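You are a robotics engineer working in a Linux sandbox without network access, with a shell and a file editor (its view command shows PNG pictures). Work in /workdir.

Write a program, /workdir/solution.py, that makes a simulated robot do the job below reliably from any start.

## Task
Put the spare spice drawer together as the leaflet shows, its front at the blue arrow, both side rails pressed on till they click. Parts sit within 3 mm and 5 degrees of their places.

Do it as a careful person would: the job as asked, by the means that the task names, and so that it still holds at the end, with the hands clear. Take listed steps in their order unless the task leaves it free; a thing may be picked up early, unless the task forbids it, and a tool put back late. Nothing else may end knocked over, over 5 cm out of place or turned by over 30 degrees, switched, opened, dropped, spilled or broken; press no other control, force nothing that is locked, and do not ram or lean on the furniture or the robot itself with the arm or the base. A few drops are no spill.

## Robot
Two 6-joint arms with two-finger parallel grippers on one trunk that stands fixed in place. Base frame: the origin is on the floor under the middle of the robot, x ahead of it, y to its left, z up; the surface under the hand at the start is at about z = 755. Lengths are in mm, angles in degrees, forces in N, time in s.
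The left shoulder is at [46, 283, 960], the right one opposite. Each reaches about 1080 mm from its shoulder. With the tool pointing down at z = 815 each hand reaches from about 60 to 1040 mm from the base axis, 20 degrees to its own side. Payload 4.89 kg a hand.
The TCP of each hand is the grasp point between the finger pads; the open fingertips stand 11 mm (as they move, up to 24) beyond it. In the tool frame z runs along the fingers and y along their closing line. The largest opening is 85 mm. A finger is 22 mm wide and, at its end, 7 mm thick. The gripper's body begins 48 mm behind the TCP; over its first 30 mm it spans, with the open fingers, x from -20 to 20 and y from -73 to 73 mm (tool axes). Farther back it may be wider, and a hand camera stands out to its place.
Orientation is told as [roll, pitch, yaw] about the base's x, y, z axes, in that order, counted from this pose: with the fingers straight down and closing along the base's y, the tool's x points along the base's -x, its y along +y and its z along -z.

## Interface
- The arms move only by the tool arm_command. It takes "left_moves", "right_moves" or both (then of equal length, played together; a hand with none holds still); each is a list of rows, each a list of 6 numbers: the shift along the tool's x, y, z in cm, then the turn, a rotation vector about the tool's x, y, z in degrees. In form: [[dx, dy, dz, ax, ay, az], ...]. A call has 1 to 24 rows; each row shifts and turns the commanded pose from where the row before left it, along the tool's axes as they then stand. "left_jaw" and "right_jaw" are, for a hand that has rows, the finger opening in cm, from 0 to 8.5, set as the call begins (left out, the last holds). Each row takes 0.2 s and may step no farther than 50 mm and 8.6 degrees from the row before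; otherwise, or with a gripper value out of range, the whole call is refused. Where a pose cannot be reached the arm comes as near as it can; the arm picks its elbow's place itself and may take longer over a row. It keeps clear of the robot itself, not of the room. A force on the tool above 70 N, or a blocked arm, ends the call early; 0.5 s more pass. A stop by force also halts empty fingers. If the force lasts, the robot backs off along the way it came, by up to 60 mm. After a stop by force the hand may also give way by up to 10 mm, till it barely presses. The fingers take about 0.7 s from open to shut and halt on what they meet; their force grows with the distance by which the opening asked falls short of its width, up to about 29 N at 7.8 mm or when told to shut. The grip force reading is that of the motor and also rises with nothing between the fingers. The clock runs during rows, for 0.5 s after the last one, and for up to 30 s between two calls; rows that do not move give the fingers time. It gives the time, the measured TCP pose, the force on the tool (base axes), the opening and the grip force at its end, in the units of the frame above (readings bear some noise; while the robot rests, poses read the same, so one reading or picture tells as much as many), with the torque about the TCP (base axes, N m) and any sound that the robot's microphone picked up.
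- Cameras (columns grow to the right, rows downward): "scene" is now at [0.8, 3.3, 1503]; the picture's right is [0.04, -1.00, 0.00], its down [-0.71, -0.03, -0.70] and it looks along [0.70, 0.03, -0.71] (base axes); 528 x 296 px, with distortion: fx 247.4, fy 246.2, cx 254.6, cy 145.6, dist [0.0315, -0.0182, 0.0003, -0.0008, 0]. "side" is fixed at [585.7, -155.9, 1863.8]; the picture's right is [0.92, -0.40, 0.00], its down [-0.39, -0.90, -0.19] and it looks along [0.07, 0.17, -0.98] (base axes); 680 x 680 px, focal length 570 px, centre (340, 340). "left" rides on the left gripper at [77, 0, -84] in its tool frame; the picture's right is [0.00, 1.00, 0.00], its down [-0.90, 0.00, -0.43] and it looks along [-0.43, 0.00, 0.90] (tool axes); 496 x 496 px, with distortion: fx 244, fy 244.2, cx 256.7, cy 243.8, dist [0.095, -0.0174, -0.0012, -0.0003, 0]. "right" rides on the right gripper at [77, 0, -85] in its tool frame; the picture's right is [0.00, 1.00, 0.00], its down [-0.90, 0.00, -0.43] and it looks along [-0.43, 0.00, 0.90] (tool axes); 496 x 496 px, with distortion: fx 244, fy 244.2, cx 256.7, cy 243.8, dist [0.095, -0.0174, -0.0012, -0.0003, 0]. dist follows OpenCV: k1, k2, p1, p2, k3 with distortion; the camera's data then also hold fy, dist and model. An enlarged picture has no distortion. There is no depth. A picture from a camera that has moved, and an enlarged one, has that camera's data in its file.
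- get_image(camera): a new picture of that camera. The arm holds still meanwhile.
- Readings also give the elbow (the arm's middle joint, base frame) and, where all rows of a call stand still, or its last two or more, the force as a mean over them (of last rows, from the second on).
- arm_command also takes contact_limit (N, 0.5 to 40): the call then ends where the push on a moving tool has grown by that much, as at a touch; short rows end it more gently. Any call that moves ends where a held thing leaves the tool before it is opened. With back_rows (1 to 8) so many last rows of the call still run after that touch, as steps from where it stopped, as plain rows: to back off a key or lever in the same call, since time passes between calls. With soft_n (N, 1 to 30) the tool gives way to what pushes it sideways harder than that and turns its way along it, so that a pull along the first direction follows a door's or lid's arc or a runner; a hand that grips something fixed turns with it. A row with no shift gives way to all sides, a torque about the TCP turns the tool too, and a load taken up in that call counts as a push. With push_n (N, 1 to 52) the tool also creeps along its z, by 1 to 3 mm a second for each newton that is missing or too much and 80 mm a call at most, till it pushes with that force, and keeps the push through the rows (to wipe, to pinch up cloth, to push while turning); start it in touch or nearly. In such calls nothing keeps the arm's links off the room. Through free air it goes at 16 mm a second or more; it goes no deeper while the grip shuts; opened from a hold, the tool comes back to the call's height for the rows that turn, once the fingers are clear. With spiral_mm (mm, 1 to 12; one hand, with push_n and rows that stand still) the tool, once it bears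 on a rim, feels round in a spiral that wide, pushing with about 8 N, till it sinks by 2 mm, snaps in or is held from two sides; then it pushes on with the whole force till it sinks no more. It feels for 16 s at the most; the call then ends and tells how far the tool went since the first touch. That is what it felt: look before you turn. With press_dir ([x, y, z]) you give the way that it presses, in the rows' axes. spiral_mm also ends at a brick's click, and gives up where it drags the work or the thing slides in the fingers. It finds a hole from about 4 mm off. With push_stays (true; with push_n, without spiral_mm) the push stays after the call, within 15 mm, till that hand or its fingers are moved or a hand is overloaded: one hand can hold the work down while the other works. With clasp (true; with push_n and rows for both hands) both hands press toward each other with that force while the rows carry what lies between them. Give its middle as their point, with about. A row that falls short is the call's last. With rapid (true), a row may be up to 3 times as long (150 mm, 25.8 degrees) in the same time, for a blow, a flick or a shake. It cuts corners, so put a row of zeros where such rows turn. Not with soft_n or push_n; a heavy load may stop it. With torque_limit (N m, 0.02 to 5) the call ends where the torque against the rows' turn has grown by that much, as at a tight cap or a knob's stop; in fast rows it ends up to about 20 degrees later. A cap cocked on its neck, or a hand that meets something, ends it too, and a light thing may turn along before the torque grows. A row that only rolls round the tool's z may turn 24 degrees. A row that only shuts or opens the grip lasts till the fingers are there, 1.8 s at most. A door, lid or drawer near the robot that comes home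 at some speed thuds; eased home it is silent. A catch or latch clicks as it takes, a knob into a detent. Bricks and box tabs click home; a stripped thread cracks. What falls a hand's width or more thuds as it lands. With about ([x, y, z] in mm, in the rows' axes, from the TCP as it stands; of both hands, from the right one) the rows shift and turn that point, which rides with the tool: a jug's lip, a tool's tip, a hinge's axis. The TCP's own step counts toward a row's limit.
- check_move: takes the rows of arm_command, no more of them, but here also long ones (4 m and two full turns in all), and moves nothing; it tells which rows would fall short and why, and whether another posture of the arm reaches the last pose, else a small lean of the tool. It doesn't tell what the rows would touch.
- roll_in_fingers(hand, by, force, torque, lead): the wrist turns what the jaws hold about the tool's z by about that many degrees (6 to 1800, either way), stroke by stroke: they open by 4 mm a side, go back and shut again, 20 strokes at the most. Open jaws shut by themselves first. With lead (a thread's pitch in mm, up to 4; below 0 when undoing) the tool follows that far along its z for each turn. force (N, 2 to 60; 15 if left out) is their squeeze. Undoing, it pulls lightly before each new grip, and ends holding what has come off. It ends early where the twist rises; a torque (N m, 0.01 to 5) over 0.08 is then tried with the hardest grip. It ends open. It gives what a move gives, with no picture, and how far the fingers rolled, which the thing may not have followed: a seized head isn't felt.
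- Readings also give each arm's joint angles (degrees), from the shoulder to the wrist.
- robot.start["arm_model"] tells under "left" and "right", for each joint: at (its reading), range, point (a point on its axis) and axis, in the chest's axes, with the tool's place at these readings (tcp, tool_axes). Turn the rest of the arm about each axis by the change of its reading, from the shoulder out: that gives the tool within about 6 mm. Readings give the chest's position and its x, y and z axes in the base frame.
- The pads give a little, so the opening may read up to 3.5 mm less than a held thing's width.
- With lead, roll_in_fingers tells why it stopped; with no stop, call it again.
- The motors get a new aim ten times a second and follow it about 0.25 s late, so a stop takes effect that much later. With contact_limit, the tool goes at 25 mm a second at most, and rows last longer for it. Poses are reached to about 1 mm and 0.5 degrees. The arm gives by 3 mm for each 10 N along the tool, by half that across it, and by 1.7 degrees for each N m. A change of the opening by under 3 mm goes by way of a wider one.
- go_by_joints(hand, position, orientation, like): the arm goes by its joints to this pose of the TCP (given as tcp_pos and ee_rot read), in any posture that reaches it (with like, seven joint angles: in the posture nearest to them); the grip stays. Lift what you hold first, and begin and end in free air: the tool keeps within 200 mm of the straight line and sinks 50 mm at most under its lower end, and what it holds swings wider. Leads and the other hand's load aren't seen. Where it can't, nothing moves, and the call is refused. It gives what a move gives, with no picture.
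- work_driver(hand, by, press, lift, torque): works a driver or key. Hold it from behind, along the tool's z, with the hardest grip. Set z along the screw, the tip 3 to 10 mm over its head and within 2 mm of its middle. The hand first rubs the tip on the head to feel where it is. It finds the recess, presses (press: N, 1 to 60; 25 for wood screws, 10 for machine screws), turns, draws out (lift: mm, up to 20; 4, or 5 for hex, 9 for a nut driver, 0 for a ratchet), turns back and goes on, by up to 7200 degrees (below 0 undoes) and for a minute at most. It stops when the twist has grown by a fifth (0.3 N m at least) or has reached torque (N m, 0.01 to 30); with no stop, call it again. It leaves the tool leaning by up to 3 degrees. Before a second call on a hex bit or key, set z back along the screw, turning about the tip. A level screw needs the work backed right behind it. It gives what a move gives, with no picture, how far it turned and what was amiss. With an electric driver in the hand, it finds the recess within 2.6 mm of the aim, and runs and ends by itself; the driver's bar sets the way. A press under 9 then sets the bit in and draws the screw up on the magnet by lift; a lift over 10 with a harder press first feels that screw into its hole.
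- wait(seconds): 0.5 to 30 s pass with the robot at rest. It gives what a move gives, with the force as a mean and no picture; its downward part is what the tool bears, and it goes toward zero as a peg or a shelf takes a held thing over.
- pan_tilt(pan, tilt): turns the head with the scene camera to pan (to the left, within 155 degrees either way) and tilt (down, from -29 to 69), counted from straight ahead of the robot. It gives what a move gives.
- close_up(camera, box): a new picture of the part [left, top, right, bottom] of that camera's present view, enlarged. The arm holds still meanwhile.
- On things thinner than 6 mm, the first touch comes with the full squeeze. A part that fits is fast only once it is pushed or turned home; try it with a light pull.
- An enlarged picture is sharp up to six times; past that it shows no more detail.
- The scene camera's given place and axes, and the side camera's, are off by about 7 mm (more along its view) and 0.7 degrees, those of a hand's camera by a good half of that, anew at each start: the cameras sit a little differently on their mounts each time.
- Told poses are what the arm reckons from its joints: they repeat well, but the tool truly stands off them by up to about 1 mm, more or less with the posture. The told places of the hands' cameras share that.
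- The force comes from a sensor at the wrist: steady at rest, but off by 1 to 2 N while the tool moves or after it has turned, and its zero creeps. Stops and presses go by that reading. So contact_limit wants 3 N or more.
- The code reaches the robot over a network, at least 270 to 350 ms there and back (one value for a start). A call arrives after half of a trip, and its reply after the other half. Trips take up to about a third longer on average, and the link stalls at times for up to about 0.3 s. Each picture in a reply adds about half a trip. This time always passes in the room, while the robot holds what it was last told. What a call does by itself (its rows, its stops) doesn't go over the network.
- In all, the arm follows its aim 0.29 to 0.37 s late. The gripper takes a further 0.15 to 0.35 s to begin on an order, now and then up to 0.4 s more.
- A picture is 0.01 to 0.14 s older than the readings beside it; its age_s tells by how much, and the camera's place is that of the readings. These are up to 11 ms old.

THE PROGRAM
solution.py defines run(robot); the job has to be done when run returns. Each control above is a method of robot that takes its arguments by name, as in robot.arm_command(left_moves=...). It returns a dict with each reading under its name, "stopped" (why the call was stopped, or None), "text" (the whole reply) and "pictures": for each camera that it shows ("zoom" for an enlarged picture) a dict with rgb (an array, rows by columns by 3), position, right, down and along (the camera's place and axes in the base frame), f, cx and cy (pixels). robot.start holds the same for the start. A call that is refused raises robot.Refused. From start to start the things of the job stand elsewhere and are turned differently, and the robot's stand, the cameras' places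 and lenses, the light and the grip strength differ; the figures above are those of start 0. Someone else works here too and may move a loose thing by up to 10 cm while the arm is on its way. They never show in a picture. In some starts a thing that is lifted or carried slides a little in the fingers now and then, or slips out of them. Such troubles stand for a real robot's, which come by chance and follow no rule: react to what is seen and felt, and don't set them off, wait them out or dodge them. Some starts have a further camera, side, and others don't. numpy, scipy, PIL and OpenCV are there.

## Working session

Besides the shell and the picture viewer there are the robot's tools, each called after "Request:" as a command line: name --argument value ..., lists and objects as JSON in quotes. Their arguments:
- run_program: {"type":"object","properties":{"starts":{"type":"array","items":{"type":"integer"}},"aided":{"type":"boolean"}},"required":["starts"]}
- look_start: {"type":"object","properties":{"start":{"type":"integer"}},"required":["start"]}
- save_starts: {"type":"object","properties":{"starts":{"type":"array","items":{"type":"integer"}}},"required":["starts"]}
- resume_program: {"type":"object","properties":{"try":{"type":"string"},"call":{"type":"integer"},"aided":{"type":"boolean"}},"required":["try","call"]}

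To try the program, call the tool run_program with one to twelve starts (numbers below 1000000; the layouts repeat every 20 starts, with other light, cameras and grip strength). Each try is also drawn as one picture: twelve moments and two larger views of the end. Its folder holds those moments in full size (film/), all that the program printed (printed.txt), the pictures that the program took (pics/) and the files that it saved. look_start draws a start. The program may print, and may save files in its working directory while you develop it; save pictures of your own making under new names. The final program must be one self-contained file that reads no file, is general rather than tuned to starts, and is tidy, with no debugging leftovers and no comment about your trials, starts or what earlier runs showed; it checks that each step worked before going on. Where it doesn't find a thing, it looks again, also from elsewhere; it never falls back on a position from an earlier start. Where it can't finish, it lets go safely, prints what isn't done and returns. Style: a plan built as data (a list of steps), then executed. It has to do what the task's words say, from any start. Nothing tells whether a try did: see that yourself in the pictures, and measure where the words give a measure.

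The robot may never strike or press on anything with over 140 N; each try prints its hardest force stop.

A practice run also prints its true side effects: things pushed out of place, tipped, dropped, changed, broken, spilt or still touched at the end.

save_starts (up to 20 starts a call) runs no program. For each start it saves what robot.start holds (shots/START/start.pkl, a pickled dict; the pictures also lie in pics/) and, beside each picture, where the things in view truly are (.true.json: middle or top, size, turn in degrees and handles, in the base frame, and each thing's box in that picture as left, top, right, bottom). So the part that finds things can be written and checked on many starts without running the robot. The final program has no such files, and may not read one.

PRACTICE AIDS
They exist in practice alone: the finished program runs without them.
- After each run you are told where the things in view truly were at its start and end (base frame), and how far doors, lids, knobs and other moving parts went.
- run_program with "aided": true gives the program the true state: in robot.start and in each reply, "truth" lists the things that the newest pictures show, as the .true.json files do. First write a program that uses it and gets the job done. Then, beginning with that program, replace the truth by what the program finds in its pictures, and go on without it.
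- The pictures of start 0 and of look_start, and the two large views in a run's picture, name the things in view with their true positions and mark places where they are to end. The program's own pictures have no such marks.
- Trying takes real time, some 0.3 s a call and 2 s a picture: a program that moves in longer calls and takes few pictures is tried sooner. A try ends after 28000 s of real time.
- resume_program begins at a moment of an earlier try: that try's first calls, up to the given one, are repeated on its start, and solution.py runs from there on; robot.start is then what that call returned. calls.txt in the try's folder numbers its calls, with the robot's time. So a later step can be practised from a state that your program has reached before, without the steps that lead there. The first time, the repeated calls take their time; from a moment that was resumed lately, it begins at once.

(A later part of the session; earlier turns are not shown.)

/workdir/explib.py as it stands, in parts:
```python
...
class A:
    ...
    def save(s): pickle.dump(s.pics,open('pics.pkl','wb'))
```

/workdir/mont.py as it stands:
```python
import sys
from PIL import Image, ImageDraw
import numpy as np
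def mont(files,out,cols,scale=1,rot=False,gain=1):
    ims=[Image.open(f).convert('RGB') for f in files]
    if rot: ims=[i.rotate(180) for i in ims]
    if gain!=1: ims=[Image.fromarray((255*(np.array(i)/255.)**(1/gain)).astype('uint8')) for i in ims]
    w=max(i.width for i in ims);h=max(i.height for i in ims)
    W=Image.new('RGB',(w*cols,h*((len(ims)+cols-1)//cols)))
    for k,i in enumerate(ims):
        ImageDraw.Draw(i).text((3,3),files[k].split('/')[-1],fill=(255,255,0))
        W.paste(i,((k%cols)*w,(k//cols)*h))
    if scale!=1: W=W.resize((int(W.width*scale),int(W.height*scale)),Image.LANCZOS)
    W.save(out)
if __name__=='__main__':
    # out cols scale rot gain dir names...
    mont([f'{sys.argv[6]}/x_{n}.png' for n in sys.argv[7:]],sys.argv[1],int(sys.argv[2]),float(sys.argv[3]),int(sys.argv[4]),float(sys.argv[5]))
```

View /workdir/v/a.png

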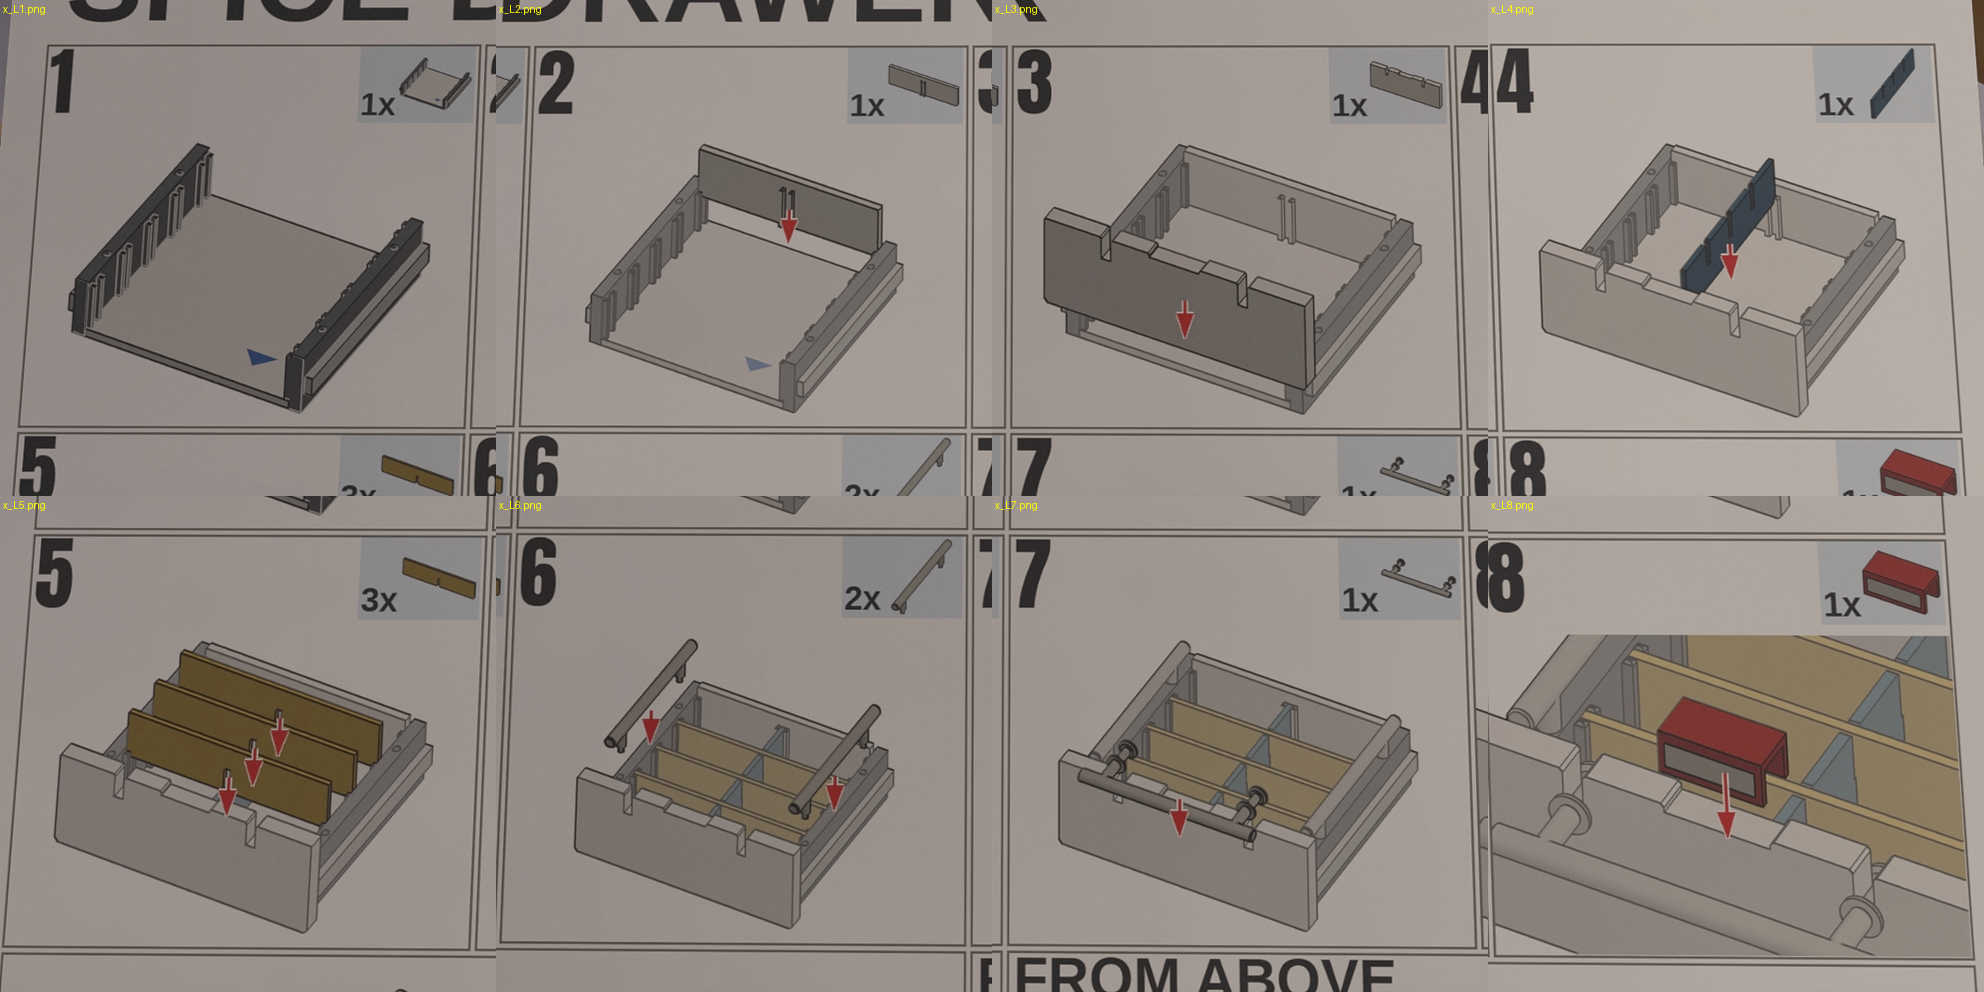

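View /workdir/v/b.png

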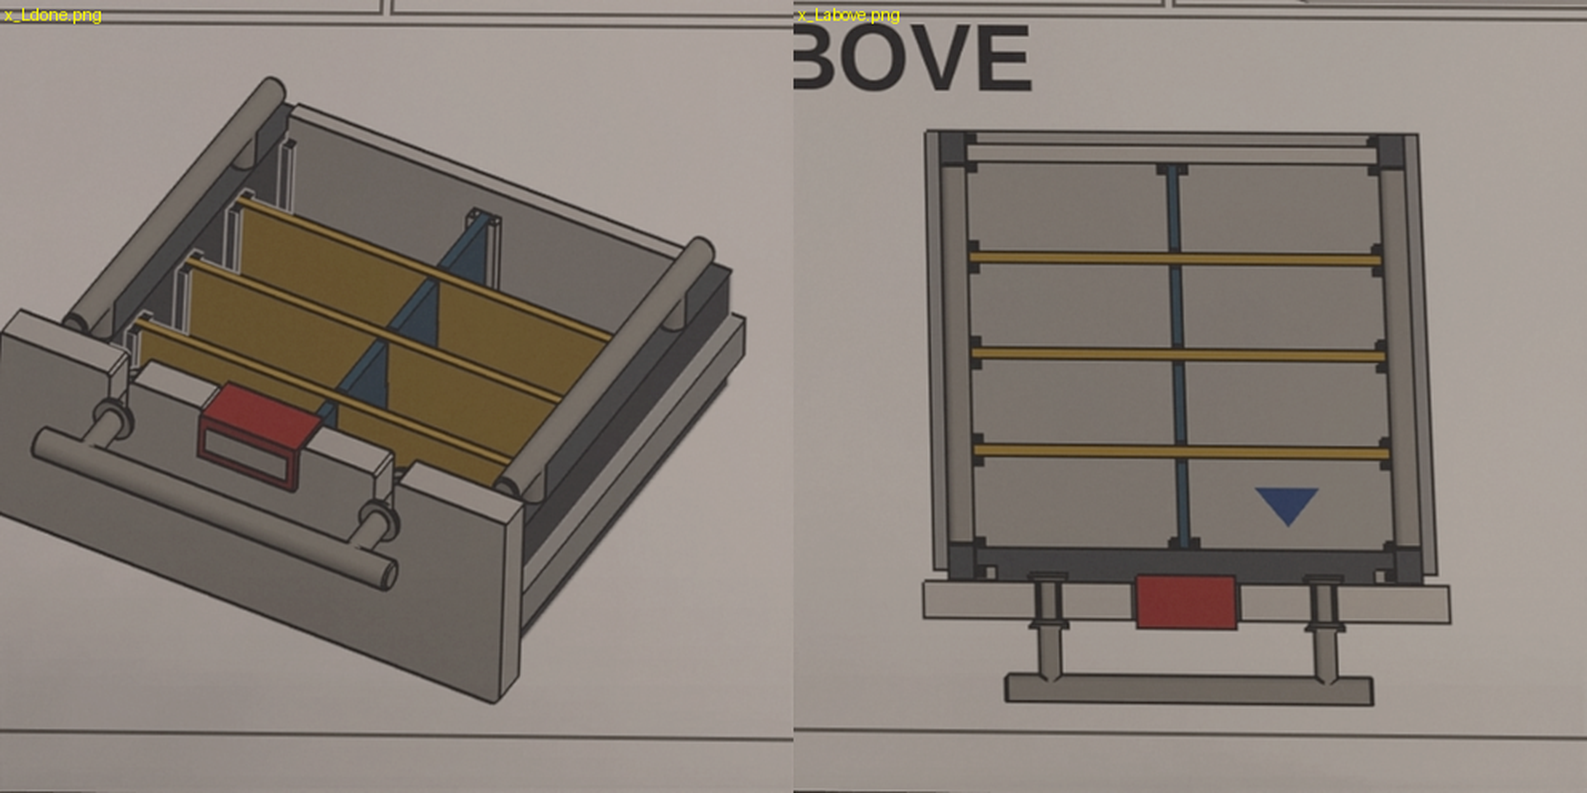

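```bash
cd /workdir; python3 mont.py v/a.png 4 1 1 1.5 runs/004_start0 b_top b_topz b_top0 b_top1 b_frontl b_frontr b_left0 b_left2;python3 mont.py v/b.png 4 1 1 1.3 runs/004_start0 f_topz f_top1e f_top2z f_top2e f_oble f_obl2z f_sidez f_side1
```

```text
(no output)
```

View /workdir/v/a.png

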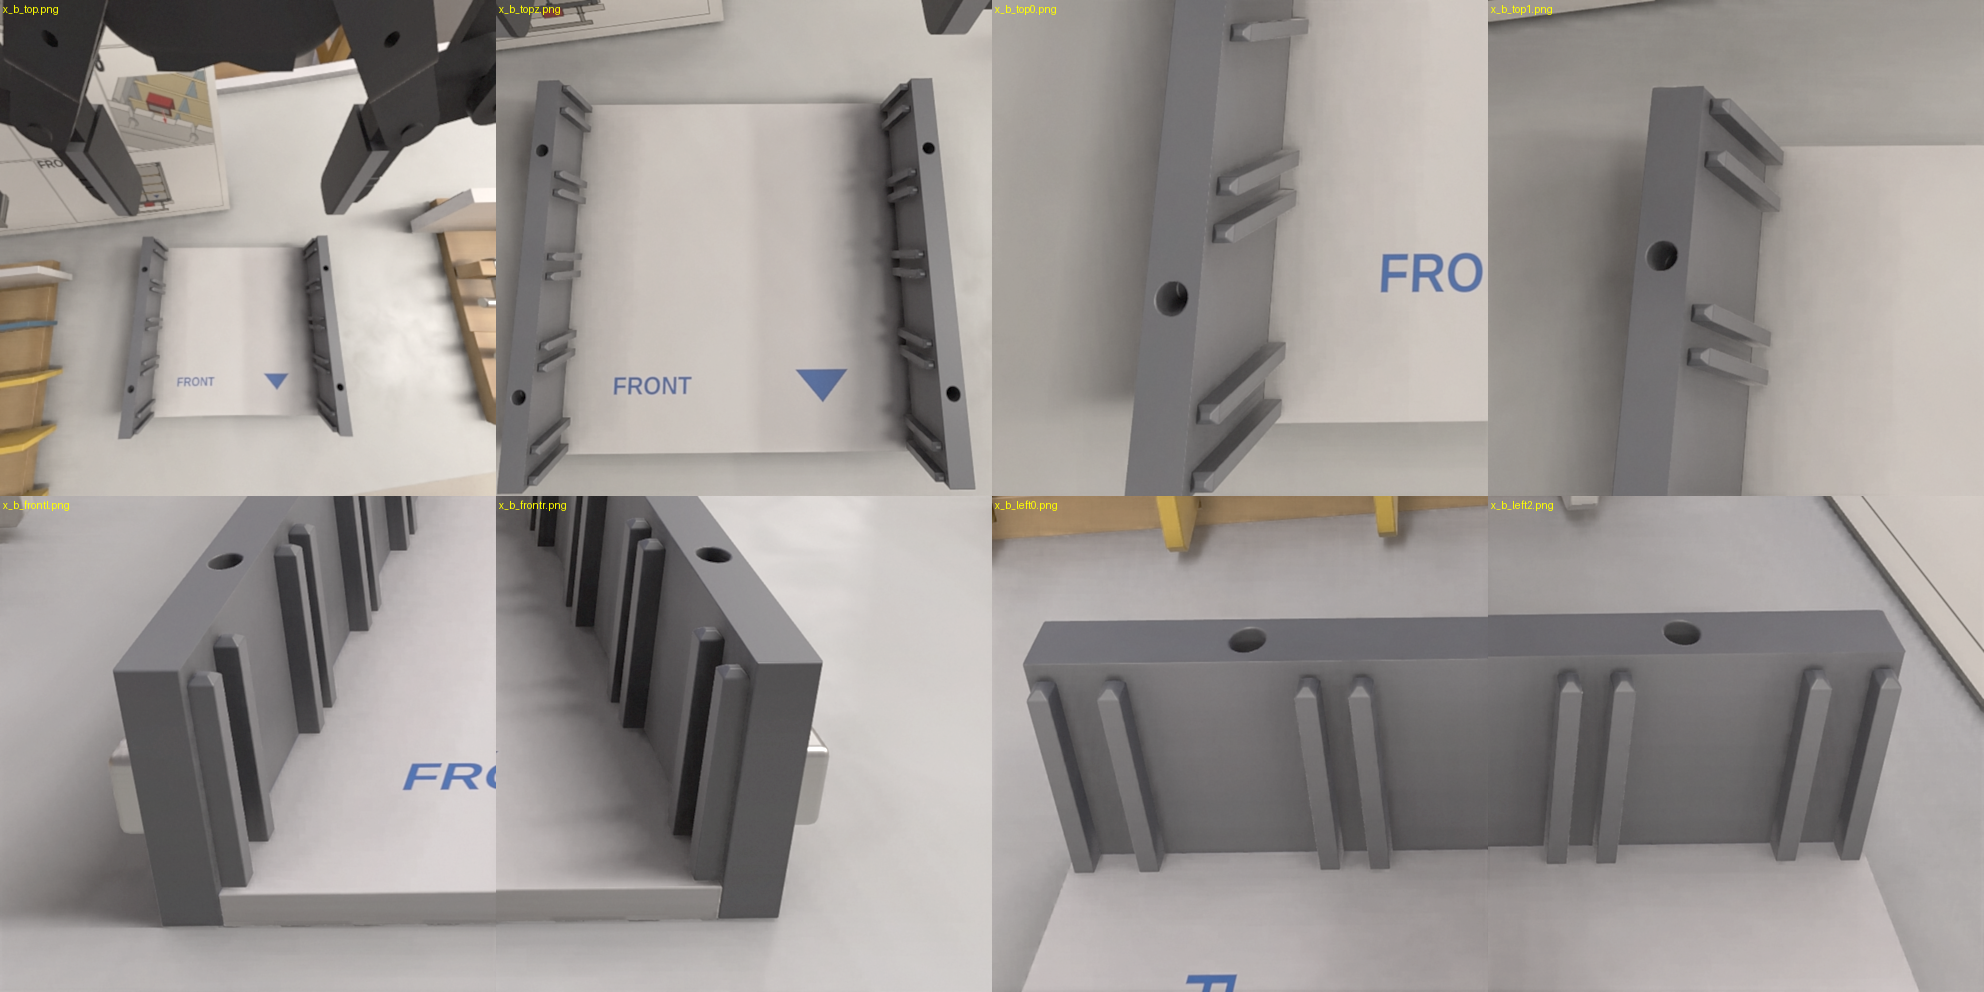

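View /workdir/v/b.png

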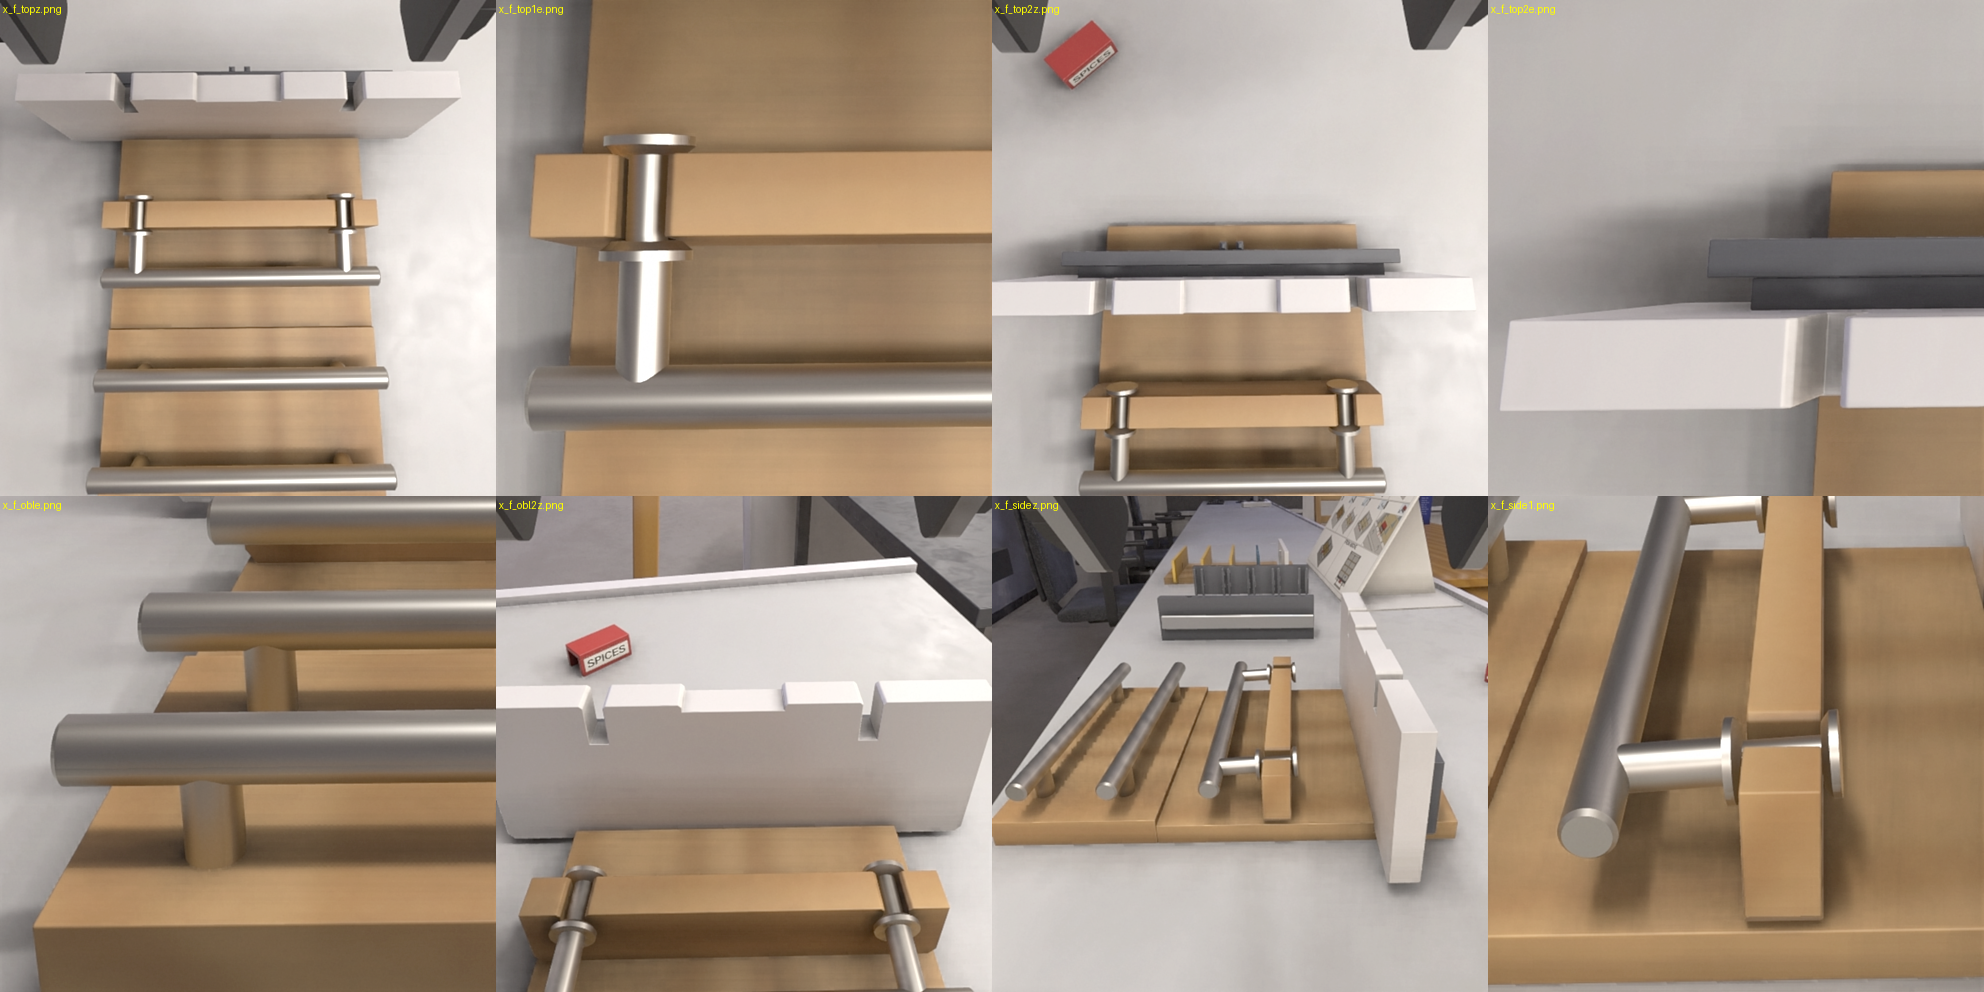

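```bash
cd /workdir; python3 mont.py v/a.png 4 1 1 1.5 runs/004_start0 pr_top pr_top1 pr_obl0 pr_obl0m pr_obl2a pr_obl2m c_az c_bz; python3 -c "
from PIL import Image
import json
W=Image.new('RGB',(1600,500))
k=0
for s in (4,9):
  for c in ('side','right'):
    t=[t for t in json.load(open(f'shots/{s}/pics/000_{c}.true.json'))['things'] if t['name']=='fittings rack']
    if not t: continue
    b=t[0]['box'];cx=(b[0]+b[2])/2;cy=(b[1]+b[3])/2;r=max(b[2]-b[0],b[3]-b[1])*.6
    W.paste(Image.open(f'shots/{s}/pics/000_{c}.png').crop((cx-r,cy-r,cx+r,cy+r)).resize((400,400),Image.LANCZOS),(k*400,0));k+=1
W.crop((0,0,1600,400)).save('v/b.png')"
```

```text
(no output)
```

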